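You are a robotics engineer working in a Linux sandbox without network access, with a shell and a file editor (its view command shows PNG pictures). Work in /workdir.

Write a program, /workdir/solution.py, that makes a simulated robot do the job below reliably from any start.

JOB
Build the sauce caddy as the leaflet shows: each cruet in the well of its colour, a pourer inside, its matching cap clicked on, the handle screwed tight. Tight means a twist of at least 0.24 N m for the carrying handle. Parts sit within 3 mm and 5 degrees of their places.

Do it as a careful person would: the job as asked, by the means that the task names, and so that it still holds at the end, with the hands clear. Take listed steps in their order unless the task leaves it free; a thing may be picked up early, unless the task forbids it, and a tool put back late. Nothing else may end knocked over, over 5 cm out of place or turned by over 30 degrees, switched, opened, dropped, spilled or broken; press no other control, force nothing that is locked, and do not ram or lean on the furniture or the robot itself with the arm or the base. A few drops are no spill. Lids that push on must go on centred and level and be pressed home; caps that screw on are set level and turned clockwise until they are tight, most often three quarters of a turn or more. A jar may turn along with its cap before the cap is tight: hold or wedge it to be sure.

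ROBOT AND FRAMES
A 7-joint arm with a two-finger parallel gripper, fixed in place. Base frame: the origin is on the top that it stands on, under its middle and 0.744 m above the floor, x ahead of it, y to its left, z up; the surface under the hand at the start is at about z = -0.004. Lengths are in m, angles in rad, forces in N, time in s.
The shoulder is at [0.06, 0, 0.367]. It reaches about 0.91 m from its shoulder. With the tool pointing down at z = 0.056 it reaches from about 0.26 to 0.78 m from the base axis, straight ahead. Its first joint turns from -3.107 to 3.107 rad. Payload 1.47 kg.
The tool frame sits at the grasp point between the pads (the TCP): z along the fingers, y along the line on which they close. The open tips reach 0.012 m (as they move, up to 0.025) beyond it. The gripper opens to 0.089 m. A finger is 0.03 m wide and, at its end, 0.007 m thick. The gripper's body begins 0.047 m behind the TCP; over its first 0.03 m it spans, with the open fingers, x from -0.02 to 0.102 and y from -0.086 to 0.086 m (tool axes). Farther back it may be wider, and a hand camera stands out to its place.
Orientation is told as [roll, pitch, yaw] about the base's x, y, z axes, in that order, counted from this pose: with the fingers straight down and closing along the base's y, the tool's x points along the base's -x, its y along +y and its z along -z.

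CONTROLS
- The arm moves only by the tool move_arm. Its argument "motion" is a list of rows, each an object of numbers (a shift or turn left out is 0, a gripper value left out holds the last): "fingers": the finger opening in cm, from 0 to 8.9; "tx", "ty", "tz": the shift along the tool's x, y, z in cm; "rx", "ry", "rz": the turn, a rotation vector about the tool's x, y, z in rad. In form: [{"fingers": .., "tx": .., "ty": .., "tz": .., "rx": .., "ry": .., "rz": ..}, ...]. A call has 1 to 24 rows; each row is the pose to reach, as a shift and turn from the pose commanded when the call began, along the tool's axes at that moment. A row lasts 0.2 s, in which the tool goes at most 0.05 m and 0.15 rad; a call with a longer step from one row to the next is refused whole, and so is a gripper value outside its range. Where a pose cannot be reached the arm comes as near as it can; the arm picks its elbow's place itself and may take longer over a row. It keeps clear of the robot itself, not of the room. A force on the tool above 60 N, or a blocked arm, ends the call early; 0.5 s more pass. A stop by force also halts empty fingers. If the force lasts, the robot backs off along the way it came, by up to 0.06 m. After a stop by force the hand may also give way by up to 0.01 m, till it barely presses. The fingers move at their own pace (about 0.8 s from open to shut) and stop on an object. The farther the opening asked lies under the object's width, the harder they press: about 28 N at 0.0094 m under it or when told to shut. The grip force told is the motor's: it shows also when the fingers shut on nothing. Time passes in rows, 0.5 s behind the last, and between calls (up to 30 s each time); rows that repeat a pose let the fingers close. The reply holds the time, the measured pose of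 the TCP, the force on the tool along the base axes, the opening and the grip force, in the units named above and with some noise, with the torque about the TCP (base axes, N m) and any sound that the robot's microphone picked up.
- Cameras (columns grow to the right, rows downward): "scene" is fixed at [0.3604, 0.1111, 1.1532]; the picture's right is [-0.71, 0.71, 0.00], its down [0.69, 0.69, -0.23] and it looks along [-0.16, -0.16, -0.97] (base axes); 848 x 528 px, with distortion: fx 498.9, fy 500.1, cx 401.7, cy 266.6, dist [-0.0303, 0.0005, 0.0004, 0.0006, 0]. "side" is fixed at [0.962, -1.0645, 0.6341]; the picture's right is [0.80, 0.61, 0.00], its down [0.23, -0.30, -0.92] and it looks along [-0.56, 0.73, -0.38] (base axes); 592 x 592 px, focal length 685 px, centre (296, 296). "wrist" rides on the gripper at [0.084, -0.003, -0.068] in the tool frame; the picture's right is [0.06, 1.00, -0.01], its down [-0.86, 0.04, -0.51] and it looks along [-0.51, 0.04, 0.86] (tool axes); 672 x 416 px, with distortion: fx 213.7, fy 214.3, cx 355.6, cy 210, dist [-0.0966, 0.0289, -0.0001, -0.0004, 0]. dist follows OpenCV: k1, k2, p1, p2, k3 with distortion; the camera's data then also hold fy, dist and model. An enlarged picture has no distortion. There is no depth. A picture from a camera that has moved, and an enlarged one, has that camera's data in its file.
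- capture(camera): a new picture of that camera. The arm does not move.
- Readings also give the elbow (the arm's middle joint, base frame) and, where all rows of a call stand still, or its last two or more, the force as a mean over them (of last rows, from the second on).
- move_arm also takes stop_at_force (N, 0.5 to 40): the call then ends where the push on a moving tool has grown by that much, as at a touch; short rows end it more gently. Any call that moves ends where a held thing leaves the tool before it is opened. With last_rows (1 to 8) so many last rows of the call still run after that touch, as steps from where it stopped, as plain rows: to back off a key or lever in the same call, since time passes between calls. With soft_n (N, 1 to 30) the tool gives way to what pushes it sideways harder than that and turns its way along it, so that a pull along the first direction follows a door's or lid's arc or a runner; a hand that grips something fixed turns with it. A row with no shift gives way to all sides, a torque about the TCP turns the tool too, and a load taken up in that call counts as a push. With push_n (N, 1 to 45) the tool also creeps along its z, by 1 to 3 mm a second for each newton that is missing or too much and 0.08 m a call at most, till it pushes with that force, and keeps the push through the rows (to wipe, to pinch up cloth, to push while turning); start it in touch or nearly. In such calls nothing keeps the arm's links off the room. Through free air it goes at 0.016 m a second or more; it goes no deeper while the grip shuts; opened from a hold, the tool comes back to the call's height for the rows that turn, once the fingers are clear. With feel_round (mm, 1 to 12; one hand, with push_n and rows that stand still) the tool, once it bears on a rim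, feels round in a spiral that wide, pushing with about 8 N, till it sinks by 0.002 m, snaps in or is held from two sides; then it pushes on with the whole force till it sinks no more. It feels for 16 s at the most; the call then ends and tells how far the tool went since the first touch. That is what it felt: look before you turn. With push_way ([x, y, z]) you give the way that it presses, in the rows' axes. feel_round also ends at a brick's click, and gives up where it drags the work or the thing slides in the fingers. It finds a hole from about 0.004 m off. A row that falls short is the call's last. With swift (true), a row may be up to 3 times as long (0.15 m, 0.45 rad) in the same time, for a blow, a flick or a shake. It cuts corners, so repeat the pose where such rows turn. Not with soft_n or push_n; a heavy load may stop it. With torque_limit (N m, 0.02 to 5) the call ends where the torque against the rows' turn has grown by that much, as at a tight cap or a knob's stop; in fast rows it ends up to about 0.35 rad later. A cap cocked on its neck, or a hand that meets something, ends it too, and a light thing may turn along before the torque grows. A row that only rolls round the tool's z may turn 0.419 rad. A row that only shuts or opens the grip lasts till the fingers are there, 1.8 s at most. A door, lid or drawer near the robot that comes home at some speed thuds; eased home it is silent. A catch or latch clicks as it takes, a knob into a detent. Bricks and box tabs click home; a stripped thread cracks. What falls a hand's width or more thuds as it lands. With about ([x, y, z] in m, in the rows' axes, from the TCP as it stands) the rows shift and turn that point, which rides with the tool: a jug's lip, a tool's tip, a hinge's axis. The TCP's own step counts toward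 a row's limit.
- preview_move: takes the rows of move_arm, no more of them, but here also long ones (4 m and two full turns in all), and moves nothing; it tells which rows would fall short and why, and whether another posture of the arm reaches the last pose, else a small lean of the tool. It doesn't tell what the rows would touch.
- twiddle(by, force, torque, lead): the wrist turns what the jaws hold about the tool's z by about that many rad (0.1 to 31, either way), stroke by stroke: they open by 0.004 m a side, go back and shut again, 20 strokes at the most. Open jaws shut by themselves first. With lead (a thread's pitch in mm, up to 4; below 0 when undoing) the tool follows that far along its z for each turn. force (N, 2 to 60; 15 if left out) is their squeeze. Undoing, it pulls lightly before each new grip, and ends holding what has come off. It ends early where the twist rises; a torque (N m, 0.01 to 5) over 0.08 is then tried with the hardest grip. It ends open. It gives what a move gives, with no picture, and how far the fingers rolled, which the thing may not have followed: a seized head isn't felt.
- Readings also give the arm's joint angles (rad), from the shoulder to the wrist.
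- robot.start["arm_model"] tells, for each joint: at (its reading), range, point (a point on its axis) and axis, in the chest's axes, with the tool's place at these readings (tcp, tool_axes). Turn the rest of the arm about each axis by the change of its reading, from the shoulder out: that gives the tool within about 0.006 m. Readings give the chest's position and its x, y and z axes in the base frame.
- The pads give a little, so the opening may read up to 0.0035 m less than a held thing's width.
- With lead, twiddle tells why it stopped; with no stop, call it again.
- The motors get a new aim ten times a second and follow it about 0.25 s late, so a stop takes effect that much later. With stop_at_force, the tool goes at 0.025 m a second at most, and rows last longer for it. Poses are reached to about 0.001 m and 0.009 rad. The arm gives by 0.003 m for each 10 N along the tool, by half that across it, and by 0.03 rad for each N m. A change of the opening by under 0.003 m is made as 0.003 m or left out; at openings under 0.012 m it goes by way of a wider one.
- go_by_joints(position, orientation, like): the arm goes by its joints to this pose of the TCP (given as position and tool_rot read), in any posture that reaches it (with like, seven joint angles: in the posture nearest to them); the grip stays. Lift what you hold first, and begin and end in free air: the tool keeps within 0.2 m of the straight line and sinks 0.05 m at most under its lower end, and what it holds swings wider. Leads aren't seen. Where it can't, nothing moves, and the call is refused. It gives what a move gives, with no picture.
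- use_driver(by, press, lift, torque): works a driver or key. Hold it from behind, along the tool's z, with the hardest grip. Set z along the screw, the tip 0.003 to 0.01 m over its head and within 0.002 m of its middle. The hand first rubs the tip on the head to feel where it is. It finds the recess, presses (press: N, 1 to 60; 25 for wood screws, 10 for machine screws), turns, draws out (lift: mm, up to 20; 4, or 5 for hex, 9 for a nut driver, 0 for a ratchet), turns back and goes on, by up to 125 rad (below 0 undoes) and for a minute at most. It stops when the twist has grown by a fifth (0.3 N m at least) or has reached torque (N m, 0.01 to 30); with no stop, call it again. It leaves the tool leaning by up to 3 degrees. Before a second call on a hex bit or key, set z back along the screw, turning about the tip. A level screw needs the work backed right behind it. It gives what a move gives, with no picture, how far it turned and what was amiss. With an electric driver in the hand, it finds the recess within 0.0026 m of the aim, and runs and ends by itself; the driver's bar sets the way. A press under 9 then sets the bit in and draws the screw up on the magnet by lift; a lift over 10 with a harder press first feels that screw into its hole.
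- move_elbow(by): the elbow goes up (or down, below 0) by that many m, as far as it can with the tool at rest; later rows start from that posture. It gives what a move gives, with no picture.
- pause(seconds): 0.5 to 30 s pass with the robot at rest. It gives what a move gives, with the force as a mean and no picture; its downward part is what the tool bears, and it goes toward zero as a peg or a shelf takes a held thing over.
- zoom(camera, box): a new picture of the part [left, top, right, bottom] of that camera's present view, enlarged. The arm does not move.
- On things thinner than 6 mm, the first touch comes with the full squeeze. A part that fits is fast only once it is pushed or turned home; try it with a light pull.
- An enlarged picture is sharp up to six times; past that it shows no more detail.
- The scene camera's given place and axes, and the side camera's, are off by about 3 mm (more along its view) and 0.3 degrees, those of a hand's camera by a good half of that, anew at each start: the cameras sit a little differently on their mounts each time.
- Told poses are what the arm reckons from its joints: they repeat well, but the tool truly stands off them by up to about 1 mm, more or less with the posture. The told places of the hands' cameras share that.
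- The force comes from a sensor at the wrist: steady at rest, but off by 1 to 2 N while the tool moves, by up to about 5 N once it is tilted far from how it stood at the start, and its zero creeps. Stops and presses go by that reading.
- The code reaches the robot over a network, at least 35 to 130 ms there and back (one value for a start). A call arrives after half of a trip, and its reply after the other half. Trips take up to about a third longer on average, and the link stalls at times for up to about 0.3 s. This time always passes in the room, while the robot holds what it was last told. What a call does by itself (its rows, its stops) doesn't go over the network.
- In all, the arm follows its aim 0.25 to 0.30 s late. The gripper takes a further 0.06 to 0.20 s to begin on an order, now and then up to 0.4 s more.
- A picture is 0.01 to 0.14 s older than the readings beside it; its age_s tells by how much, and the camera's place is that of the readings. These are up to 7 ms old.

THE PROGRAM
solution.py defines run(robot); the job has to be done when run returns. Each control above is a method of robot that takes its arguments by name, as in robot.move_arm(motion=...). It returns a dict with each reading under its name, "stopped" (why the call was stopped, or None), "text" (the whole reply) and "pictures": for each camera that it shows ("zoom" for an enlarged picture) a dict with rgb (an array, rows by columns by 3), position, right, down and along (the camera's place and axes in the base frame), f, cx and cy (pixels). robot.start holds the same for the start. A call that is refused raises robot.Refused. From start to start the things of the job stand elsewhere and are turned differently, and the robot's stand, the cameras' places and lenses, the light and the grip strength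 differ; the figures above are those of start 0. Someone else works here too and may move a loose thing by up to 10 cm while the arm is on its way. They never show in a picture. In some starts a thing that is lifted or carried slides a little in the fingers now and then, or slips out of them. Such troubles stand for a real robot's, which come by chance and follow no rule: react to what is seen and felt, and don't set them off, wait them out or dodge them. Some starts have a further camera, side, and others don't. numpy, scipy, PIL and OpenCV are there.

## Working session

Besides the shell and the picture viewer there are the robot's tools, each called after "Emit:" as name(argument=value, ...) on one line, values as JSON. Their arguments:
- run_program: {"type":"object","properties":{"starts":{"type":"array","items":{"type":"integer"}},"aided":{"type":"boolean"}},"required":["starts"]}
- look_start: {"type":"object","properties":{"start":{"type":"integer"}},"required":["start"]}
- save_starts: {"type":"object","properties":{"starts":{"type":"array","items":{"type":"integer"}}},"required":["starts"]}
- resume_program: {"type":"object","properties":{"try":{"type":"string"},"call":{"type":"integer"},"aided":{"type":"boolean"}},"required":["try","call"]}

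Start 0 reads:
time_s: 0.0
position: [0.2739, -0.2625, 0.2697]
tool_rot: [0.0, 0.0, -0.002]
contact_force: [0.0, 0.0, 0.0]
moment: [0.0, 0.0, 0.0]
grip_width: 0.0889
finger_force: 0.0
joint angles: [-0.96, -0.375, 0.072, 2.585, 0.033, 0.932, 2.229]
elbow: [0.029, 0.0499, 0.659]
chest position: [0.0001, -0.0, 0.3669]
chest axes: [[1.0, -0.0003, 0.0], [0.0003, 1.0, 0.0], [0.0, 0.0, 1.0]]
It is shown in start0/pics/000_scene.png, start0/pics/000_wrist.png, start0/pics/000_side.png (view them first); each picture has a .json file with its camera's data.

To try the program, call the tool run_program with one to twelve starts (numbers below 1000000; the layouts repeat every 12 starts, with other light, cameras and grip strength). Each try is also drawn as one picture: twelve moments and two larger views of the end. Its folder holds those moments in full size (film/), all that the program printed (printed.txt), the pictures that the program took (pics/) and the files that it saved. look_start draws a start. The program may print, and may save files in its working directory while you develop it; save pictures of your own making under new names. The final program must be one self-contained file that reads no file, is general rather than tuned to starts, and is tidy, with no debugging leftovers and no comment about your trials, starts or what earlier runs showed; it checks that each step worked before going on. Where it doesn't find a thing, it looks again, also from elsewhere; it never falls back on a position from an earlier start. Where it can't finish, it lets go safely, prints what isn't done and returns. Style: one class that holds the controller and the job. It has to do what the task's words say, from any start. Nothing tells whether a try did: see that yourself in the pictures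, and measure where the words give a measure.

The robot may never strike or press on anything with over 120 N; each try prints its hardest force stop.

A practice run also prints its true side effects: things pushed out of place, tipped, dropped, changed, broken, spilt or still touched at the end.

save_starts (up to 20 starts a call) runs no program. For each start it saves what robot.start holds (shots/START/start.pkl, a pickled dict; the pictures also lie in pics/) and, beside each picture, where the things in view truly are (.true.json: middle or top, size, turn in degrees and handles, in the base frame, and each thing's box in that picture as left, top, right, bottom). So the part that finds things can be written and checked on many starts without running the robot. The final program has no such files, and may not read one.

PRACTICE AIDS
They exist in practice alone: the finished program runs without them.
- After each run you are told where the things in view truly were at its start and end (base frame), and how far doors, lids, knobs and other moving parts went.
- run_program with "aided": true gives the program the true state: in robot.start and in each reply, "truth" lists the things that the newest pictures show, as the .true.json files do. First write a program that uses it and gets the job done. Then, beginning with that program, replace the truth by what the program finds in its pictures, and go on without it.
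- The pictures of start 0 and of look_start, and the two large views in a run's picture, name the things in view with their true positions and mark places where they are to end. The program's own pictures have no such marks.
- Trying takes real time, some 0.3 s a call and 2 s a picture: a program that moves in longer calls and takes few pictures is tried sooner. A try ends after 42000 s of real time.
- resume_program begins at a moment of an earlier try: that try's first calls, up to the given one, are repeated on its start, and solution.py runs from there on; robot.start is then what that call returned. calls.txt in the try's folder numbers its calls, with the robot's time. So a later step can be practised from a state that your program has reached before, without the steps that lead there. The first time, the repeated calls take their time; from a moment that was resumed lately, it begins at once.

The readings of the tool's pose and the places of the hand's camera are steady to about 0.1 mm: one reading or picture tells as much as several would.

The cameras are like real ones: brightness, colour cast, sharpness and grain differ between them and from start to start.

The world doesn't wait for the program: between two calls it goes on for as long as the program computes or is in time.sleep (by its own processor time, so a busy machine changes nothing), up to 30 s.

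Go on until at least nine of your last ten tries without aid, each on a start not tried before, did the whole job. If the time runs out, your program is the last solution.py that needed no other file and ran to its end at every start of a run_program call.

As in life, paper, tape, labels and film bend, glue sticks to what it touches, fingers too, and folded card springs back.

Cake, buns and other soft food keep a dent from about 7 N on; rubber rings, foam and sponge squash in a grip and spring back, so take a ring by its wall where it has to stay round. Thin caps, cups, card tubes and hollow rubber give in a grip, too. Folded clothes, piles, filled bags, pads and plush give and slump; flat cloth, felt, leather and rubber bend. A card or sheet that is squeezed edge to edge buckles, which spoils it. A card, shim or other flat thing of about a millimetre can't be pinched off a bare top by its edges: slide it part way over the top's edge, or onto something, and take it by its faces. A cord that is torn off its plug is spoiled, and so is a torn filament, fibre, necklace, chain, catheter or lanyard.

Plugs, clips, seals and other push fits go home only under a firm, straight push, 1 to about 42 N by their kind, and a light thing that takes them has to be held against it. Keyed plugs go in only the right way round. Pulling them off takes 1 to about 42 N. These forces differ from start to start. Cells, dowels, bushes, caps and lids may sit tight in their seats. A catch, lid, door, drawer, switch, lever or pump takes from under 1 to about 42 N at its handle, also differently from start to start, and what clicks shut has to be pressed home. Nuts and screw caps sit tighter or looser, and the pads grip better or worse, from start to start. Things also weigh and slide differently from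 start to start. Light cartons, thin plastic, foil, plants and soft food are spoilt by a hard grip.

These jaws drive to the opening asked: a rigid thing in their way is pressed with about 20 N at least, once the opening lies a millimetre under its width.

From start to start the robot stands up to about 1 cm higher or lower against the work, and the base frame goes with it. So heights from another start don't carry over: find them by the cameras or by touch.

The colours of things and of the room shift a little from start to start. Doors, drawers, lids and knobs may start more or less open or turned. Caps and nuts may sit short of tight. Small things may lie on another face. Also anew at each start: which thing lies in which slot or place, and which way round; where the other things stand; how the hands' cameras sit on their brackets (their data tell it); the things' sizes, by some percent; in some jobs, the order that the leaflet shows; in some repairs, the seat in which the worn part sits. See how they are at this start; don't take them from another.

```bash
cd /workdir; ls -laR . | head -50; cat start0/pics/*.json; nproc; free -g; python3 -c "import cv2, scipy, numpy, sys; print(cv2.__version__, scipy.__version__, numpy.__version__, sys.version)"; pip list 2>/dev/null
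```

```text
.:
total 16
drwxr-xr-x  4 agent agent 4096 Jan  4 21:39 .
drwxr-xr-x 22 root  root  4096 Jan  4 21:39 ..
drwxr-xr-x  2 agent agent 4096 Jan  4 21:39 pics
drwxr-xr-x  3 agent agent 4096 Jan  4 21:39 start0

./pics:
total 8
drwxr-xr-x 2 agent agent 4096 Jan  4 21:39 .
drwxr-xr-x 4 agent agent 4096 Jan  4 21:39 ..

./start0:
total 12
drwxr-xr-x 3 agent agent 4096 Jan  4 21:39 .
drwxr-xr-x 4 agent agent 4096 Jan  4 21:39 ..
drwxr-xr-x 2 agent agent 4096 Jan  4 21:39 pics

./start0/pics:
total 1388
drwxr-xr-x 2 agent agent   4096 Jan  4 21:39 .
drwxr-xr-x 3 agent agent   4096 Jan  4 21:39 ..
-rw-r--r-- 1 agent agent    274 Jan  1  1970 000_scene.json
-rw-r--r-- 1 agent agent 538634 Jan  1  1970 000_scene.png
-rw-r--r-- 1 agent agent    197 Jan  1  1970 000_side.json
-rw-r--r-- 1 agent agent 494366 Jan  1  1970 000_side.png
-rw-r--r-- 1 agent agent    277 Jan  1  1970 000_wrist.json
-rw-r--r-- 1 agent agent 361214 Jan  1  1970 000_wrist.png
{"position": [0.3604, 0.1111, 1.1532], "right": [-0.7052, 0.709, 0.0], "down": [0.6897, 0.686, -0.2318], "along": [-0.1643, -0.1634, -0.9728], "f": 498.9, "cx": 401.7, "cy": 266.6, "fy": 500.1, "dist": [-0.0303, 0.0005, 0.0004, 0.0006, 0], "model": "radial", "age_s": 0.075}{"position": [0.962, -1.0645, 0.6341], "right": [0.7953, 0.6062, 0.0], "down": [0.2324, -0.3048, -0.9236], "along": [-0.5599, 0.7346, -0.3833], "f": 685.1, "cx": 296.0, "cy": 296.0, "age_s": 0.065}{"position": [0.191, -0.2639, 0.3382], "right": [-0.055, 0.9985, 0.0086], "down": [0.8587, 0.0429, 0.5107], "along": [0.5095, 0.0354, -0.8598], "f": 213.7, "cx": 355.6, "cy": 210.0, "fy": 214.3, "dist": [-0.0966, 0.0289, -0.0001, -0.0004, 0], "model": "radial", "age_s": 0.016}2
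               total        used        free      shared  buff/cache   available
Mem:               3           0           3           0           0           3
Swap:              0           0           0
4.12.0 1.16.1 2.3.5 3.13.15 (main, Aug  5 2026, 12:25:43) [GCC 15.3.0]
```

View /workdir/start0/pics/000_scene.png

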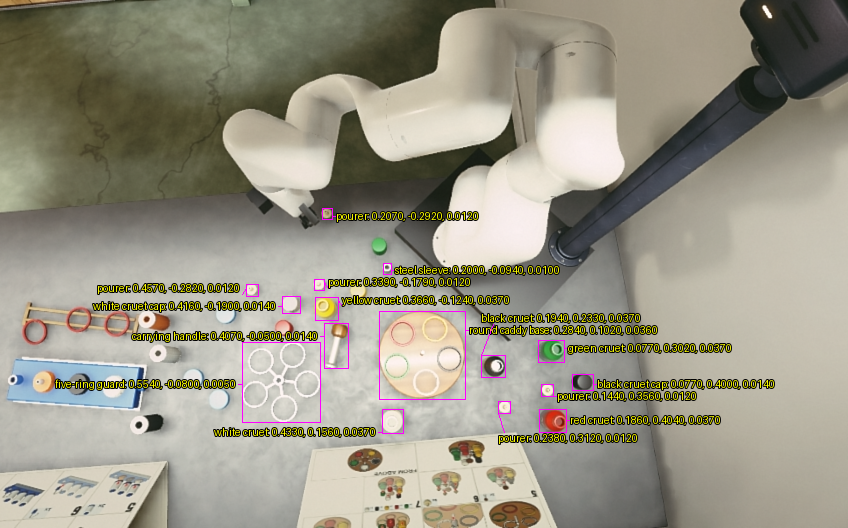

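View /workdir/start0/pics/000_wrist.png

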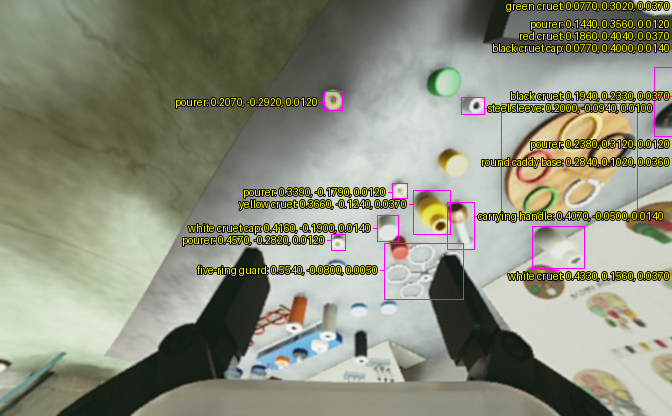

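View /workdir/start0/pics/000_side.png

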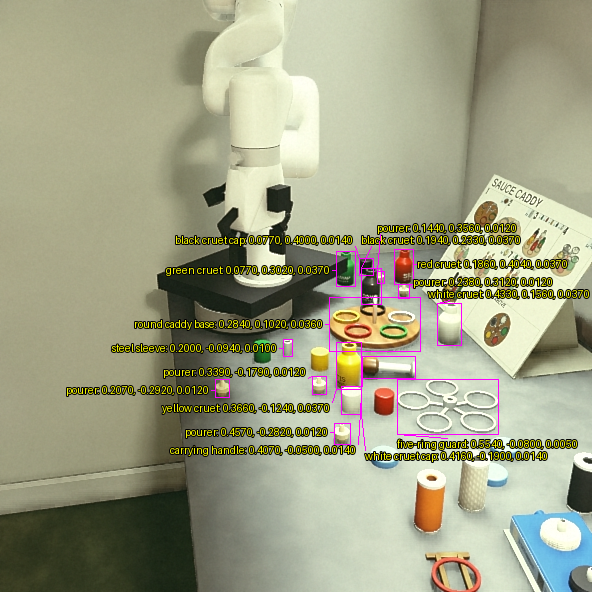

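Emit:
save_starts(starts=[0,1,2,3,4,5,6,7,8,9,10,11])

```text
shots/0: start.pkl, pics/000_scene.true.json, pics/000_wrist.true.json, pics/000_side.true.json
shots/1: start.pkl, pics/000_scene.true.json, pics/000_wrist.true.json, pics/000_side.true.json
shots/2: start.pkl, pics/000_scene.true.json, pics/000_wrist.true.json, pics/000_side.true.json
shots/3: start.pkl, pics/000_scene.true.json, pics/000_wrist.true.json, pics/000_side.true.json
shots/4: start.pkl, pics/000_scene.true.json, pics/000_wrist.true.json, pics/000_side.true.json
shots/5: start.pkl, pics/000_scene.true.json, pics/000_wrist.true.json, pics/000_side.true.json
shots/6: start.pkl, pics/000_scene.true.json, pics/000_wrist.true.json, pics/000_side.true.json
shots/7: start.pkl, pics/000_scene.true.json, pics/000_wrist.true.json, pics/000_side.true.json
shots/8: start.pkl, pics/000_scene.true.json, pics/000_wrist.true.json, pics/000_side.true.json
shots/9: start.pkl, pics/000_scene.true.json, pics/000_wrist.true.json, pics/000_side.true.json
shots/10: start.pkl, pics/000_scene.true.json, pics/000_wrist.true.json, pics/000_side.true.json
shots/11: start.pkl, pics/000_scene.true.json, pics/000_wrist.true.json, pics/000_side.true.json
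```

```bash
cd /workdir; ls -R shots | head -40; cat shots/0/pics/*scene.true.json; python3 -c "
import pickle
d=pickle.load(open('shots/0/start.pkl','rb'))
for k,v in d.items():
    if k!='pictures': print(k, v)
for k,v in d['pictures'].items(): print(k, {a:b for a,b in v.items() if a!='rgb'})
"
```

```text
shots:
0
1
10
11
2
3
4
5
6
7
8
9

shots/0:
pics
start.pkl

shots/0/pics:
000_scene.json
000_scene.png
000_scene.true.json
000_side.json
000_side.png
000_side.true.json
000_wrist.json
000_wrist.png
000_wrist.true.json

shots/1:
pics
start.pkl

shots/1/pics:
000_scene.json
000_scene.png
000_scene.true.json
000_side.json
000_side.png
000_side.true.json
{"time_s": 0.0, "things": [{"name": "round caddy base", "centre": [0.284, 0.102, 0.036], "size": [0.194, 0.194, 0.08], "yaw": -37.0, "tilt": 0, "foot_top_z": [-0.004, 0.076], "box": [379, 311, 465, 399]}, {"name": "steel sleeve", "centre": [0.2, -0.094, 0.01], "size": [0.019, 0.019, 0.028], "yaw": 53.0, "tilt": 0, "foot_top_z": [-0.004, 0.024], "box": [383, 263, 391, 274]}, {"name": "five-ring guard", "centre": [0.554, -0.08, 0.005], "size": [0.177, 0.172, 0.017], "yaw": -34.0, "tilt": 0, "foot_top_z": [-0.004, 0.014], "box": [242, 342, 320, 422]}, {"name": "white cruet", "centre": [0.433, 0.156, 0.037], "size": [0.045, 0.045, 0.082], "yaw": -173.0, "tilt": 0, "foot_top_z": [-0.004, 0.078], "box": [382, 409, 403, 433]}, {"name": "pourer", "centre": [0.457, -0.282, 0.012], "size": [0.025, 0.025, 0.031], "yaw": 0.0, "tilt": 0, "foot_top_z": [-0.004, 0.028], "box": [246, 284, 258, 296]}, {"name": "black cruet", "centre": [0.194, 0.233, 0.037], "size": [0.045, 0.045, 0.082], "yaw": 27.0, "tilt": 0, "foot_top_z": [-0.004, 0.078], "box": [481, 355, 505, 377]}, {"name": "pourer", "centre": [0.339, -0.179, 0.012], "size": [0.025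, 0.025, 0.031], "yaw": 40.0, "tilt": 0, "foot_top_z": [-0.004, 0.028], "box": [314, 279, 324, 290]}, {"name": "yellow cruet", "centre": [0.366, -0.124, 0.037], "size": [0.045, 0.045, 0.082], "yaw": -26.0, "tilt": 0, "foot_top_z": [-0.004, 0.078], "box": [315, 297, 338, 320]}, {"name": "pourer", "centre": [0.144, 0.356, 0.012], "size": [0.025, 0.025, 0.031], "yaw": -15.0, "tilt": 0, "foot_top_z": [-0.004, 0.028], "box": [541, 384, 553, 396]}, {"name": "red cruet", "centre": [0.186, 0.404, 0.037], "size": [0.045, 0.045, 0.082], "yaw": 67.0, "tilt": 0, "foot_top_z": [-0.004, 0.078], "box": [539, 409, 566, 432]}, {"name": "pourer", "centre": [0.238, 0.312, 0.012], "size": [0.025, 0.025, 0.031], "yaw": -26.0, "tilt": 0, "foot_top_z": [-0.004, 0.028], "box": [498, 401, 510, 413]}, {"name": "green cruet", "centre": [0.077, 0.302, 0.037], "size": [0.045, 0.045, 0.082], "yaw": 16.0, "tilt": 0, "foot_top_z": [-0.004, 0.078], "box": [538, 340, 564, 362]}, {"name": "pourer", "centre": [0.207, -0.292, 0.012], "size": [0.025, 0.025, 0.031], "yaw": 141.0, "tilt": 0, "foot_top_z": [-0.004, 0.028], "box": [322, 208, 332, 219]}, {"name": "carrying handle", "centre": [0.407, -0.05, 0.014], "size": [0.037, 0.037, 0.097], "yaw": 32.0, "tilt": 87, "foot_top_z": [-0.007, 0.034], "box": [324, 323, 348, 368]}, {"name": "white cruet cap", "centre": [0.416, -0.19, 0.014], "size": [0.035, 0.035, 0.036], "yaw": -23.0, "tilt": 0, "foot_top_z": [-0.004, 0.032], "box": [282, 296, 300, 313]}, {"name": "black cruet cap", "centre": [0.077, 0.4, 0.014], "size": [0.035, 0.035, 0.036], "yaw": -94.0, "tilt": 0, "foot_top_z": [-0.004, 0.032], "box": [572, 374, 593, 390]}]}stopped None
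text time_s: 0.0
position: [0.2739, -0.2625, 0.2697]
tool_rot: [0.0, 0.0, -0.002]
contact_force: [0.0, 0.0, 0.0]
moment: [0.0, 0.0, 0.0]
grip_width: 0.0889
finger_force: 0.0
joint angles: [-0.96, -0.375, 0.072, 2.585, 0.033, 0.932, 2.229]
elbow: [0.029, 0.0499, 0.659]
chest position: [0.0001, -0.0, 0.3669]
chest axes: [[1.0, -0.0003, 0.0], [0.0003, 1.0, 0.0], [0.0, 0.0, 1.0]]
time_s 0.0
position [0.2739, -0.2625, 0.2697]
tool_rot [0.0, 0.0, -0.002]
contact_force [0.0, 0.0, 0.0]
moment [0.0, 0.0, 0.0]
grip_width 0.0889
finger_force 0.0
joint angles [-0.96, -0.375, 0.072, 2.585, 0.033, 0.932, 2.229]
elbow [0.029, 0.0499, 0.659]
chest position [0.0001, -0.0, 0.3669]
chest axes [[1.0, -0.0003, 0.0], [0.0003, 1.0, 0.0], [0.0, 0.0, 1.0]]
arm_model {'at': [-0.95976, -0.37542, 0.07138, 2.58518, 0.03281, 0.93183, 2.22948], 'range': [[-3.05433, 3.05433], [-2.02458, 2.05949], [-3.05433, 3.05433], [-0.05236, 3.15905], [-3.05433, 3.05433], [-1.65806, 3.10669], [-3.05433, 3.05433]], 'point': [[0.06, 0.0, 0.0], [0.06, 0.0, 0.0], [-0.0017, 0.088, 0.2726], [0.0294, 0.0503, 0.2918], [0.2277, -0.2022, 0.1496], [0.2277, -0.2022, 0.1496], [0.2741, -0.2623, 0.0526]], 'axis': [[0.0, 0.0, 1.0], [0.819, 0.5737, 0.0], [-0.2104, 0.3004, 0.9303], [0.7789, 0.6266, -0.0261], [0.4907, -0.6349, -0.5967], [0.7913, 0.6115, 0.0001], [-0.0002, 0.0005, -1.0]], 'slides': [False, False, False, False, False, False, False], 'tcp': [0.2741, -0.2622, -0.0972], 'tool_axes': [[-1.0, 0.0008, 0.0002], [0.0008, 1.0, 0.0005], [-0.0002, 0.0005, -1.0]]}
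scene {'position': array([0.3604, 0.1111, 1.1532]), 'right': array([-0.7052,  0.709 ,  0.    ]), 'down': array([ 0.6897,  0.686 , -0.2318]), 'along': array([-0.1643, -0.1634, -0.9728]), 'f': 498.9, 'cx': 401.7, 'cy': 266.6, 'fy': 500.1, 'dist': array([-0.0303,  0.0005,  0.0004,  0.0006,  0.    ]), 'model': 'radial', 'age_s': 0.075}
wrist {'position': array([ 0.191 , -0.2639,  0.3382]), 'right': array([-0.055 ,  0.9985,  0.0086]), 'down': array([0.8587, 0.0429, 0.5107]), 'along': array([ 0.5095,  0.0354, -0.8598]), 'f': 213.7, 'cx': 355.6, 'cy': 210.0, 'fy': 214.3, 'dist': array([-0.0966,  0.0289, -0.0001, -0.0004,  0.    ]), 'model': 'radial', 'age_s': 0.016}
side {'position': array([ 0.962 , -1.0645,  0.6341]), 'right': array([0.7953, 0.6062, 0.    ]), 'down': array([ 0.2324, -0.3048, -0.9236]), 'along': array([-0.5599,  0.7346, -0.3833]), 'f': 685.1, 'cx': 296.0, 'cy': 296.0, 'age_s': 0.065}
```

```bash
cd /workdir; mkdir -p dev; cat > dev/mont.py <<'E'
import sys, cv2, numpy as np
def mont(files, out, cols, scale=1.0, size=None):
    ims=[cv2.imread(f) if isinstance(f,str) else f for f in files]
    if size: ims=[cv2.resize(i,size,interpolation=cv2.INTER_AREA) for i in ims]
    elif scale!=1: ims=[cv2.resize(i,None,fx=scale,fy=scale,interpolation=cv2.INTER_AREA if scale<1 else cv2.INTER_CUBIC) for i in ims]
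    h=max(i.shape[0] for i in ims); w=max(i.shape[1] for i in ims)
    rows=(len(ims)+cols-1)//cols
    M=np.zeros((rows*h,cols*w,3),np.uint8)
    for k,i in enumerate(ims):
        M[k//cols*h:k//cols*h+i.shape[0],k%cols*w:k%cols*w+i.shape[1]]=i
    cv2.imwrite(out,M)
if __name__=='__main__':
    mont(sys.argv[4:],sys.argv[1],int(sys.argv[2]),float(sys.argv[3]))
E
python3 dev/mont.py /tmp/a.png 2 1 shots/{1,2,3,4,5,6}/pics/000_scene.png
python3 - <<'E'
import json,pickle
for s in range(12):
    d=pickle.load(open(f'/workdir/shots/{s}/start.pkl','rb'))
    print('==',s,d['position'],d['tool_rot'],list(d['pictures']), d['pictures']['scene']['position'], d['pictures']['scene']['f'],d['pictures']['wrist']['f'])
    seen={}
    for c in d['pictures']:
        for t in json.load(open(f'/workdir/shots/{s}/pics/000_{c}.true.json'))['things']:
            seen[(t['name'],tuple(t['centre']))]=t
    if s<3:
      for k,t in sorted(seen.items()): print(t['name'],t['centre'],t['size'],t['yaw'],t['tilt'],t['foot_top_z'], {a:b for a,b in t.items() if a not in('name','centre','size','yaw','tilt','foot_top_z','box')})
    else: print(len(seen), [(t['size'],t['centre']) for t in seen.values() if t['name'].startswith(('round','carry'))])
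E
```

```text
== 0 [0.2739, -0.2625, 0.2697] [0.0, 0.0, -0.002] ['scene', 'wrist', 'side'] [0.3604 0.1111 1.1532] 498.9 213.7
black cruet [0.194, 0.233, 0.037] [0.045, 0.045, 0.082] 27.0 0 [-0.004, 0.078] {}
black cruet cap [0.077, 0.4, 0.014] [0.035, 0.035, 0.036] -94.0 0 [-0.004, 0.032] {}
carrying handle [0.407, -0.05, 0.014] [0.037, 0.037, 0.097] 32.0 87 [-0.007, 0.034] {}
five-ring guard [0.554, -0.08, 0.005] [0.177, 0.172, 0.017] -34.0 0 [-0.004, 0.014] {}
green cruet [0.077, 0.302, 0.037] [0.045, 0.045, 0.082] 16.0 0 [-0.004, 0.078] {}
pourer [0.144, 0.356, 0.012] [0.025, 0.025, 0.031] -15.0 0 [-0.004, 0.028] {}
pourer [0.207, -0.292, 0.012] [0.025, 0.025, 0.031] 141.0 0 [-0.004, 0.028] {}
pourer [0.238, 0.312, 0.012] [0.025, 0.025, 0.031] -26.0 0 [-0.004, 0.028] {}
pourer [0.339, -0.179, 0.012] [0.025, 0.025, 0.031] 40.0 0 [-0.004, 0.028] {}
pourer [0.457, -0.282, 0.012] [0.025, 0.025, 0.031] 0.0 0 [-0.004, 0.028] {}
red cruet [0.186, 0.404, 0.037] [0.045, 0.045, 0.082] 67.0 0 [-0.004, 0.078] {}
round caddy base [0.284, 0.102, 0.036] [0.194, 0.194, 0.08] -37.0 0 [-0.004, 0.076] {}
steel sleeve [0.2, -0.094, 0.01] [0.019, 0.019, 0.028] 53.0 0 [-0.004, 0.024] {}
white cruet [0.433, 0.156, 0.037] [0.045, 0.045, 0.082] -173.0 0 [-0.004, 0.078] {}
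white cruet cap [0.416, -0.19, 0.014] [0.035, 0.035, 0.036] -23.0 0 [-0.004, 0.032] {}
yellow cruet [0.366, -0.124, 0.037] [0.045, 0.045, 0.082] -26.0 0 [-0.004, 0.078] {}
== 1 [0.4454, 0.1257, 0.2814] [0.0, 0.0, 0.0] ['scene', 'wrist', 'side'] [0.0959 0.2376 1.091 ] 545.5 194.1
black cruet [0.245, 0.322, 0.034] [0.045, 0.045, 0.082] -141.0 0 [-0.008, 0.075] {}
black cruet cap [0.32, -0.1, 0.01] [0.035, 0.035, 0.036] -34.0 0 [-0.008, 0.028] {}
carrying handle [0.523, -0.346, 0.01] [0.037, 0.037, 0.097] 122.0 87 [-0.011, 0.03] {}
five-ring guard [0.621, -0.059, 0.001] [0.178, 0.172, 0.017] -60.0 0 [-0.008, 0.01] {}
green cruet [0.234, 0.189, 0.034] [0.045, 0.045, 0.082] -74.0 0 [-0.008, 0.075] {}
pourer [0.128, 0.388, 0.008] [0.025, 0.025, 0.031] 47.0 0 [-0.008, 0.024] {}
pourer [0.162, 0.481, 0.008] [0.025, 0.025, 0.031] 76.0 0 [-0.008, 0.024] {}
pourer [0.385, 0.261, 0.008] [0.025, 0.025, 0.031] -135.0 0 [-0.008, 0.024] {}
pourer [0.389, -0.217, 0.008] [0.025, 0.025, 0.031] 71.0 0 [-0.008, 0.024] {}
pourer [0.56, 0.109, 0.008] [0.025, 0.025, 0.031] -112.0 0 [-0.008, 0.024] {}
red cruet [0.248, -0.118, 0.034] [0.045, 0.045, 0.082] 139.0 0 [-0.008, 0.075] {}
round caddy base [0.363, 0.091, 0.032] [0.195, 0.195, 0.08] -50.0 0 [-0.008, 0.073] {}
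steel sleeve [0.495, -0.138, 0.007] [0.019, 0.019, 0.028] -134.0 0 [-0.008, 0.021] {}
white cruet [0.321, 0.263, 0.034] [0.045, 0.045, 0.082] 177.0 0 [-0.008, 0.075] {}
white cruet cap [0.456, 0.208, 0.01] [0.035, 0.035, 0.036] 5.0 0 [-0.008, 0.028] {}
yellow cruet [0.041, 0.329, 0.034] [0.045, 0.045, 0.082] -116.0 0 [-0.008, 0.075] {}
== 2 [0.5251, -0.0985, 0.2597] [0.0, -0.002, 0.002] ['scene', 'wrist', 'side'] [-0.0784 -0.3692  1.1033] 497.9 189.0
black cruet [0.399, 0.235, 0.037] [0.041, 0.041, 0.075] 7.0 0 [-0.001, 0.074] {}
black cruet cap [0.111, -0.247, 0.015] [0.032, 0.032, 0.033] 134.0 0 [-0.001, 0.032] {}
carrying handle [0.25, -0.396, 0.015] [0.034, 0.034, 0.089] -30.0 87 [-0.004, 0.034] {}
five-ring guard [0.472, -0.394, 0.007] [0.162, 0.157, 0.016] -62.0 0 [-0.001, 0.015] {}
green cruet [0.227, 0.01, 0.037] [0.041, 0.041, 0.075] -36.0 0 [-0.001, 0.074] {}
pourer [0.135, -0.48, 0.013] [0.023, 0.023, 0.029] -58.0 0 [-0.001, 0.028] {}
pourer [0.195, -0.26, 0.013] [0.023, 0.023, 0.029] -170.0 0 [-0.001, 0.028] {}
pourer [0.236, -0.453, 0.013] [0.023, 0.023, 0.029] 144.0 0 [-0.001, 0.028] {}
pourer [0.25, 0.196, 0.013] [0.023, 0.023, 0.029] 74.0 0 [-0.001, 0.028] {}
pourer [0.349, 0.101, 0.013] [0.023, 0.023, 0.029] -21.0 0 [-0.001, 0.028] {}
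red cruet [0.417, 0.094, 0.037] [0.041, 0.041, 0.075] -34.0 0 [-0.001, 0.074] {}
round caddy base [0.311, -0.114, 0.036] [0.178, 0.178, 0.073] -99.0 0 [-0.001, 0.072] {}
steel sleeve [0.435, -0.227, 0.012] [0.018, 0.018, 0.026] -29.0 0 [-0.001, 0.025] {}
white cruet [0.328, 0.039, 0.037] [0.041, 0.041, 0.075] -116.0 0 [-0.001, 0.074] {}
white cruet cap [0.008, -0.341, 0.015] [0.032, 0.032, 0.033] -89.0 0 [-0.001, 0.032] {}
yellow cruet [0.425, 0.03, 0.037] [0.041, 0.041, 0.075] 143.0 0 [-0.001, 0.074] {}
== 3 [0.3492, -0.2514, 0.274] [0.0, 0.0, 0.0] ['scene', 'wrist', 'side'] [ 0.4736 -0.2845  1.4707] 662.4 173.3
16 [([0.192, 0.192, 0.079], [0.279, -0.288, 0.039]), ([0.036, 0.036, 0.096], [0.405, -0.358, 0.016])]
== 4 [-0.0794, -0.524, 0.3038] [-0.002, 0.0, 0.0] ['scene', 'wrist', 'side'] [-0.032  -0.3603  1.1266] 649.3 188.1
16 [([0.187, 0.187, 0.077], [0.303, -0.292, 0.03]), ([0.035, 0.035, 0.093], [-0.028, -0.569, 0.008])]
== 5 [0.0785, -0.5023, 0.2858] [-0.003, 0.0, 0.0] ['scene', 'wrist', 'side'] [ 0.5801 -0.5046  1.3961] 662.4 183.7
16 [([0.173, 0.173, 0.071], [0.291, -0.291, 0.027]), ([0.033, 0.033, 0.086], [0.248, -0.417, 0.006])]
== 6 [0.3009, -0.3447, 0.304] [0.001, 0.0, -0.004] ['scene', 'wrist', 'side'] [ 0.5442 -0.2961  1.1184] 636.0 200.4
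16 [([0.185, 0.185, 0.076], [0.305, -0.252, 0.03]), ([0.035, 0.035, 0.092], [0.039, -0.583, 0.009])]
== 7 [0.0017, -0.5187, 0.3264] [0.0, 0.0, 0.0] ['scene', 'wrist', 'side'] [ 0.4109 -0.3269  1.1315] 506.9 185.3
16 [([0.181, 0.181, 0.074], [0.296, -0.285, 0.034]), ([0.034, 0.034, 0.091], [0.052, -0.433, 0.013])]
== 8 [0.2851, -0.43, 0.2952] [-0.002, 0.0, -0.002] ['scene', 'wrist', 'side'] [-0.0891 -0.4278  1.0742] 603.0 179.2
16 [([0.17, 0.17, 0.07], [0.261, -0.309, 0.025]), ([0.032, 0.032, 0.085], [0.016, -0.484, 0.005])]
== 9 [0.4464, 0.1221, 0.2911] [0.0, 0.0, -0.002] ['scene', 'wrist', 'side'] [0.1272 0.394  1.0725] 481.9 210.3
16 [([0.191, 0.191, 0.078], [0.31, 0.123, 0.038]), ([0.036, 0.036, 0.095], [0.23, -0.055, 0.016])]
== 10 [0.0813, -0.4785, 0.3267] [0.0, 0.0, 0.0] ['scene', 'wrist', 'side'] [ 0.5524 -0.148   1.063 ] 612.8 146.0
16 [([0.169, 0.169, 0.07], [0.33, -0.128, 0.031]), ([0.032, 0.032, 0.085], [0.196, -0.32, 0.011])]
== 11 [0.3725, 0.121, 0.2876] [-0.001, 0.0, 0.0] ['scene', 'wrist', 'side'] [0.5598 0.1737 1.4134] 675.7 197.0
16 [([0.167, 0.167, 0.068], [0.422, 0.032, 0.026]), ([0.031, 0.031, 0.083], [0.372, -0.373, 0.007])]
```

View /tmp/a.png

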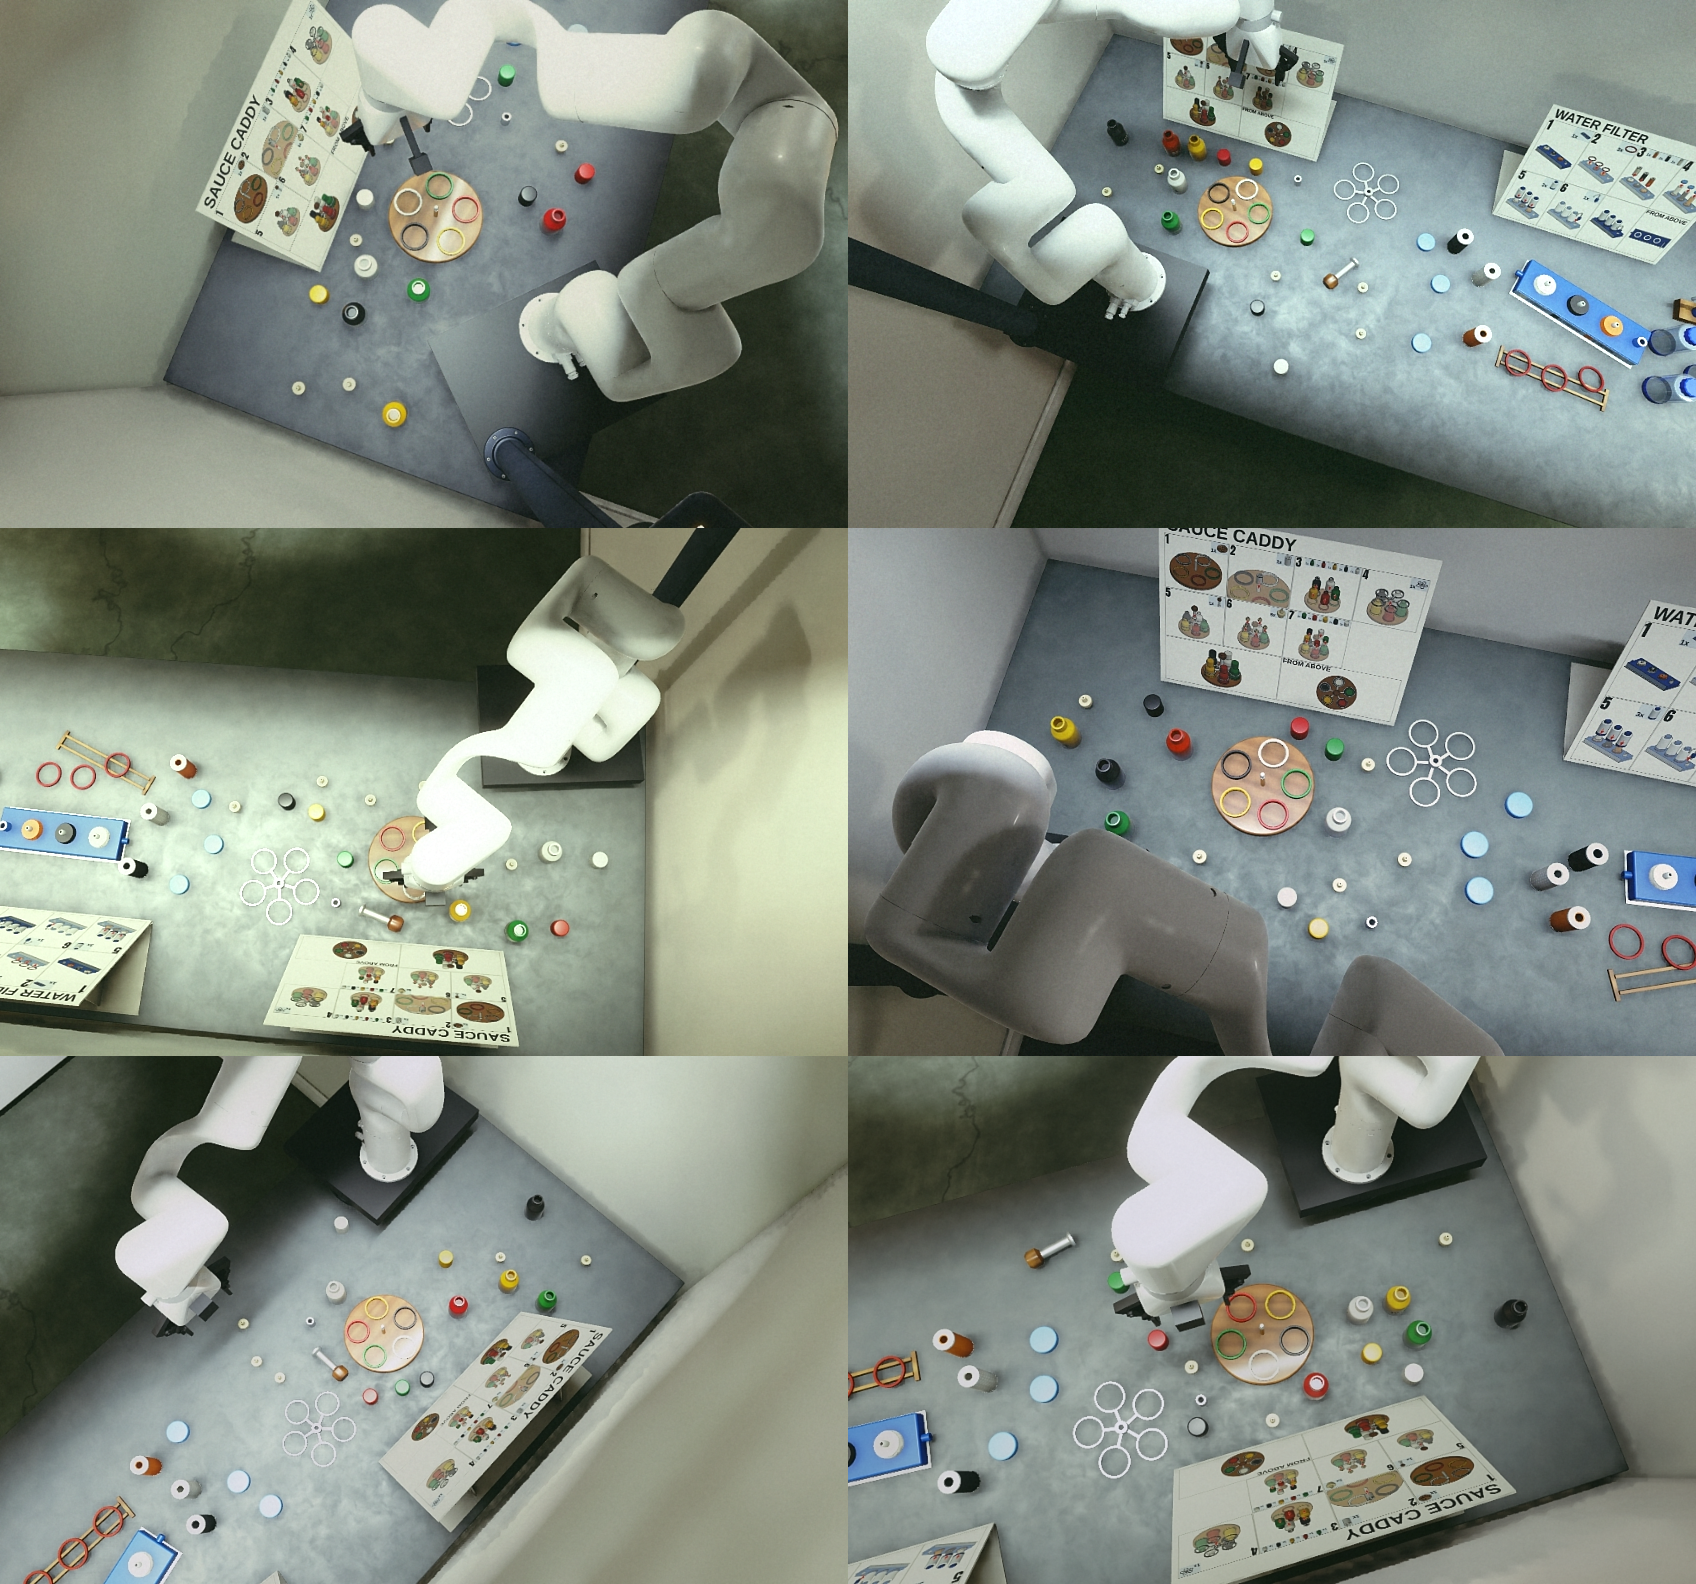

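```bash
cd /workdir; cat > solution.py <<'E'
import numpy as np, cv2, time
def run(robot):
    print([m for m in dir(robot) if not m.startswith('_')])
    for i,(cam,box) in enumerate([('scene',[305,0,455,100]),('scene',[440,10,600,110]),('scene',[305,55,445,145]),('scene',[420,70,540,190])]):
        t=time.time()
        r=robot.zoom(camera=cam,box=box)
        print(time.time()-t, r['text'], r.keys())
        p=r['pictures']['zoom']
        print({a:b for a,b in p.items() if a!='rgb'}, p['rgb'].shape)
        print(r.get('truth'))
E
python3 dev/mont.py /tmp/a.png 3 1 shots/{1,2,3,4,5,6}/pics/000_side.png
```

```text
(no output)
```

Emit:
run_program(starts=[4], aided=true)

```text
start 4: the program ran to its end; ended at 0 s after 4 calls; force stops 0; side effects: none; picture: runs/002_start4/film.png
truly, at the start (base frame, m): round caddy base middle [0.303, -0.292, 0.03], turned -99.0 degrees; steel sleeve middle [0.089, -0.513, 0.005], turned -5.0 degrees; five-ring guard middle [0.397, -0.59, 0.0], turned 6.0 degrees; white cruet middle [0.251, -0.433, 0.031], turned 65.0 degrees; pourer middle [0.207, -0.558, 0.006], turned -147.0 degrees; black cruet middle [0.275, -0.018, 0.031], turned 98.0 degrees; pourer middle [0.155, -0.204, 0.006], turned 141.0 degrees; yellow cruet middle [0.339, 0.081, 0.031], turned -119.0 degrees; pourer middle [0.413, 0.067, 0.006], turned -86.0 degrees; red cruet middle [0.35, -0.13, 0.031], turned 174.0 degrees; pourer middle [0.371, -0.475, 0.006], turned -15.0 degrees; green cruet middle [0.184, -0.056, 0.031], turned -116.0 degrees; pourer middle [0.144, -0.452, 0.006], turned 26.0 degrees; carrying handle middle [-0.028, -0.569, 0.008], turned 156.0 degrees; white cruet cap middle [0.108, -0.366, 0.008],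 turned -113.0 degrees; black cruet cap middle [0.423, -0.064, 0.008], turned -51.0 degrees
truly, at the end (base frame, m): round caddy base middle [0.303, -0.292, 0.03], turned -99.0 degrees; steel sleeve middle [0.089, -0.513, 0.005], turned -5.0 degrees; five-ring guard middle [0.397, -0.59, 0.0], turned 6.0 degrees; white cruet middle [0.251, -0.433, 0.031], turned 65.0 degrees; pourer middle [0.207, -0.558, 0.006], turned -147.0 degrees; black cruet middle [0.275, -0.018, 0.031], turned 98.0 degrees; pourer middle [0.155, -0.204, 0.006], turned 141.0 degrees; yellow cruet middle [0.339, 0.081, 0.031], turned -119.0 degrees; pourer middle [0.413, 0.067, 0.006], turned -86.0 degrees; red cruet middle [0.35, -0.13, 0.031], turned 174.0 degrees; pourer middle [0.371, -0.475, 0.006], turned -15.0 degrees; green cruet middle [0.184, -0.056, 0.031], turned -116.0 degrees; pourer middle [0.144, -0.452, 0.006], turned 26.0 degrees; carrying handle middle [-0.028, -0.569, 0.008], turned 156.0 degrees; white cruet cap middle [0.108, -0.366, 0.008], turned -113.0 degrees; black cruet cap middle [0.423, -0.064, 0.008], turned -51.0 degrees
.164 , -0.9865,  0.    ]), 'down': array([-0.9475, -0.1575, -0.2783]), 'along': array([ 0.2746,  0.0457, -0.9605]), 'f': 2827.5, 'cx': 161.2, 'cy': 853.6, 'age_s': 0.103} (527, 848, 3)
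[{'name': 'round caddy base', 'centre': [0.303, -0.292, 0.03], 'size': [0.187, 0.187, 0.077], 'yaw': -99.0, 'tilt': 0, 'foot_top_z': [-0.009, 0.068]}, {'name': 'steel sleeve', 'centre': [0.089, -0.513, 0.005], 'size': [0.019, 0.019, 0.027], 'yaw': -5.0, 'tilt': 0, 'foot_top_z': [-0.009, 0.018]}, {'name': 'five-ring guard', 'centre': [0.397, -0.59, 0.0], 'size': [0.171, 0.165, 0.017], 'yaw': 6.0, 'tilt': 0, 'foot_top_z': [-0.009, 0.008]}, {'name': 'white cruet', 'centre': [0.251, -0.433, 0.031], 'size': [0.044, 0.044, 0.079], 'yaw': 65.0, 'tilt': 0, 'foot_top_z': [-0.009, 0.07]}, {'name': 'pourer', 'centre': [0.207, -0.558, 0.006], 'size': [0.024, 0.024, 0.03], 'yaw': -147.0, 'tilt': 0, 'foot_top_z': [-0.009, 0.021]}, {'name': 'black cruet', 'centre': [0.275, -0.018, 0.031], 'size': [0.044, 0.044, 0.079], 'yaw': 98.0, 'tilt': 0, 'foot_top_z': [-0.009, 0.07]}, {'name': 'pourer', 'centre': [0.155, -0.204, 0.006], 'size': [0.024, 0.024, 0.03], 'yaw': 141.0, 'tilt': 0, 'foot_top_z': [-0.009, 0.021]}, {'name': 'yellow cruet', 'centre': [0.339, 0.081, 0.031], 'size': [0.044, 0.044, 0.079], 'yaw': -119.0, 'tilt': 0, 'foot_top_z': [-0.009, 0.07]}, {'name': 'pourer', 'centre': [0.413, 0.067, 0.006], 'size': [0.024, 0.024, 0.03], 'yaw': -86.0, 'tilt': 0, 'foot_top_z': [-0.009, 0.021]}, {'name': 'red cruet', 'centre': [0.35, -0.13, 0.031], 'size': [0.044, 0.044, 0.079], 'yaw': 174.0, 'tilt': 0, 'foot_top_z': [-0.009, 0.07]}, {'name': 'pourer', 'centre': [0.371, -0.475, 0.006], 'size': [0.024, 0.024, 0.03], 'yaw': -15.0, 'tilt': 0, 'foot_top_z': [-0.009, 0.021]}, {'name': 'green cruet', 'centre': [0.184, -0.056, 0.031], 'size': [0.044, 0.044, 0.079], 'yaw': -116.0, 'tilt': 0, 'foot_top_z': [-0.009, 0.07]}, {'name': 'pourer', 'centre': [0.144, -0.452, 0.006], 'size': [0.024, 0.024, 0.03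], 'yaw': 26.0, 'tilt': 0, 'foot_top_z': [-0.009, 0.021]}, {'name': 'carrying handle', 'centre': [-0.028, -0.569, 0.008], 'size': [0.035, 0.035, 0.093], 'yaw': 156.0, 'tilt': 87, 'foot_top_z': [-0.012, 0.027]}, {'name': 'white cruet cap', 'centre': [0.108, -0.366, 0.008], 'size': [0.033, 0.033, 0.034], 'yaw': -113.0, 'tilt': 0, 'foot_top_z': [-0.009, 0.025]}, {'name': 'black cruet cap', 'centre': [0.423, -0.064, 0.008], 'size': [0.033, 0.033, 0.034], 'yaw': -51.0, 'tilt': 0, 'foot_top_z': [-0.009, 0.025]}]
```

View /tmp/a.png

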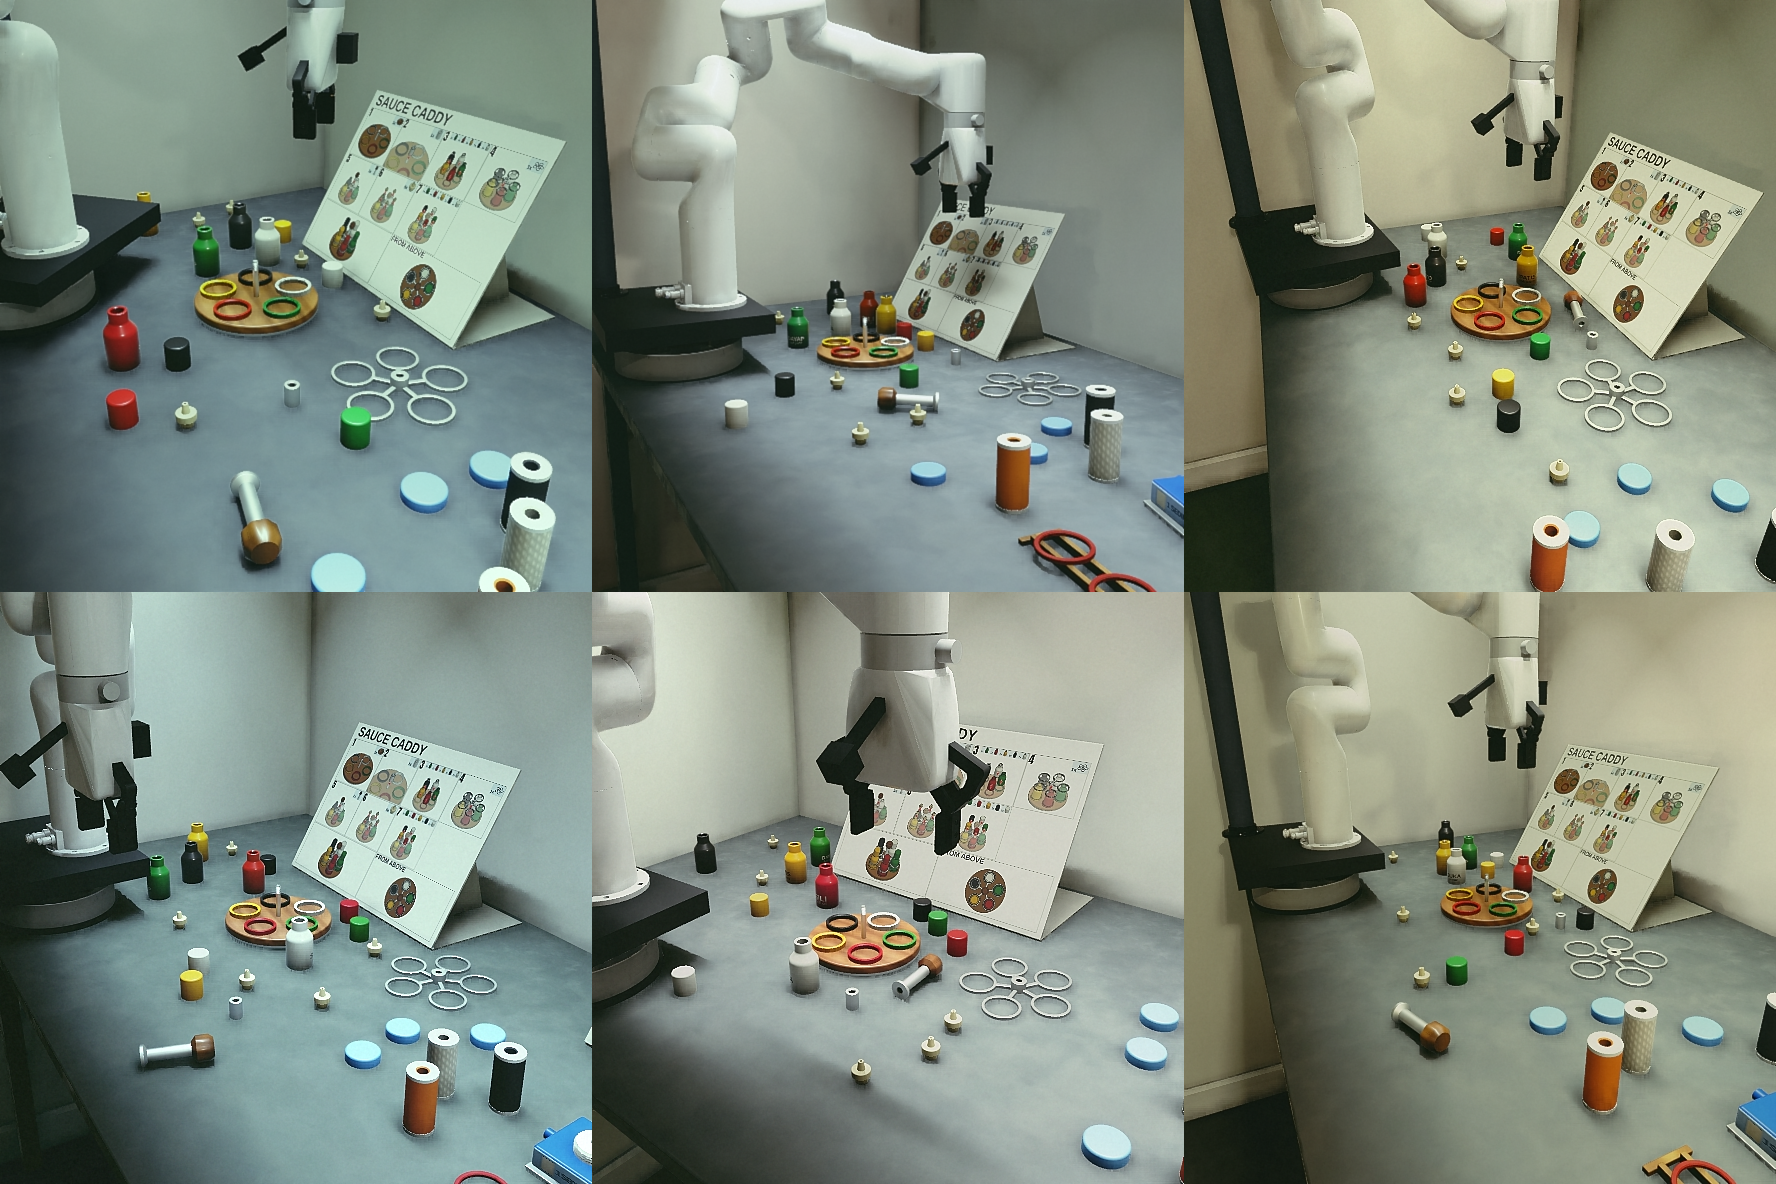

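```bash
cd /workdir; ls runs runs/002_start4 runs/002_start4/pics; head -c 1500 runs/002_start4/printed.txt; cat runs/002_start4/calls.txt; python3 dev/mont.py /tmp/a.png 2 1 runs/002_start4/pics/*zoom*.png
```

```text
runs:
002_start4

runs/002_start4:
calls.txt
film
film.png
pics
printed.txt
solution.py

runs/002_start4/pics:
000_scene.json
000_scene.png
000_side.json
000_side.png
000_wrist.json
000_wrist.png
001_zoom.json
001_zoom.png
002_zoom.json
002_zoom.png
003_zoom.json
003_zoom.png
004_zoom.json
004_zoom.png
['Refused', 'start']
0.6184544563293457 5.18 times; it has an f, cx and cy of its own dict_keys(['stopped', 'text', '5.18 times; it has an f, cx and cy of its own', 'truth', 'pictures'])
{'position': array([-0.032 , -0.3603,  1.1266]), 'right': array([ 0.164 , -0.9865,  0.    ]), 'down': array([-0.9475, -0.1575, -0.2783]), 'along': array([ 0.2746,  0.0457, -0.9605]), 'f': 3364.4, 'cx': 632.8, 'cy': 1384.5, 'age_s': 0.096} (527, 848, 3)
[{'name': 'round caddy base', 'centre': [0.303, -0.292, 0.03], 'size': [0.187, 0.187, 0.077], 'yaw': -99.0, 'tilt': 0, 'foot_top_z': [-0.009, 0.068]}, {'name': 'steel sleeve', 'centre': [0.089, -0.513, 0.005], 'size': [0.019, 0.019, 0.027], 'yaw': -5.0, 'tilt': 0, 'foot_top_z': [-0.009, 0.018]}, {'name': 'five-ring guard', 'centre': [0.397, -0.59, 0.0], 'size': [0.171, 0.165, 0.017], 'yaw': 6.0, 'tilt': 0, 'foot_top_z': [-0.009, 0.008]}, {'name': 'white cruet', 'centre': [0.251, -0.433, 0.031], 'size': [0.044, 0.044, 0.079], 'yaw': 65.0, 'tilt': 0, 'foot_top_z': [-0.009, 0.07]}, {'name': 'pourer', 'centre': [0.207, -0.558, 0.006], 'size': [0.024, 0.024, 0.03], 'yaw': -147.0, 'tilt': 0, 'foot_top_z': [-0.009, 0.021]}, {'name': 'black cruet', 'centre': [0.275, -0.018, 0.031], 'size': [0.044, 0.044, 0.079], 'yaw': 98.0, 'tilt':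 0, 'foot_top_z': [-0.009, 0.07]}, {'name': 'pourer', 'centre': [0.155, -0.204, 0.006], 'size': [0.024, 0.024, 0.03], 'yaw': 141.0, 'tilt': 0, 'foot_top_z': [-0.009, 0.021]}, {'name': 'yellow cruet', 'centre': [0.339, 0.081,1 0.1 s zoom
2 0.2 s zoom
3 0.3 s zoom
4 0.4 s zoom
```

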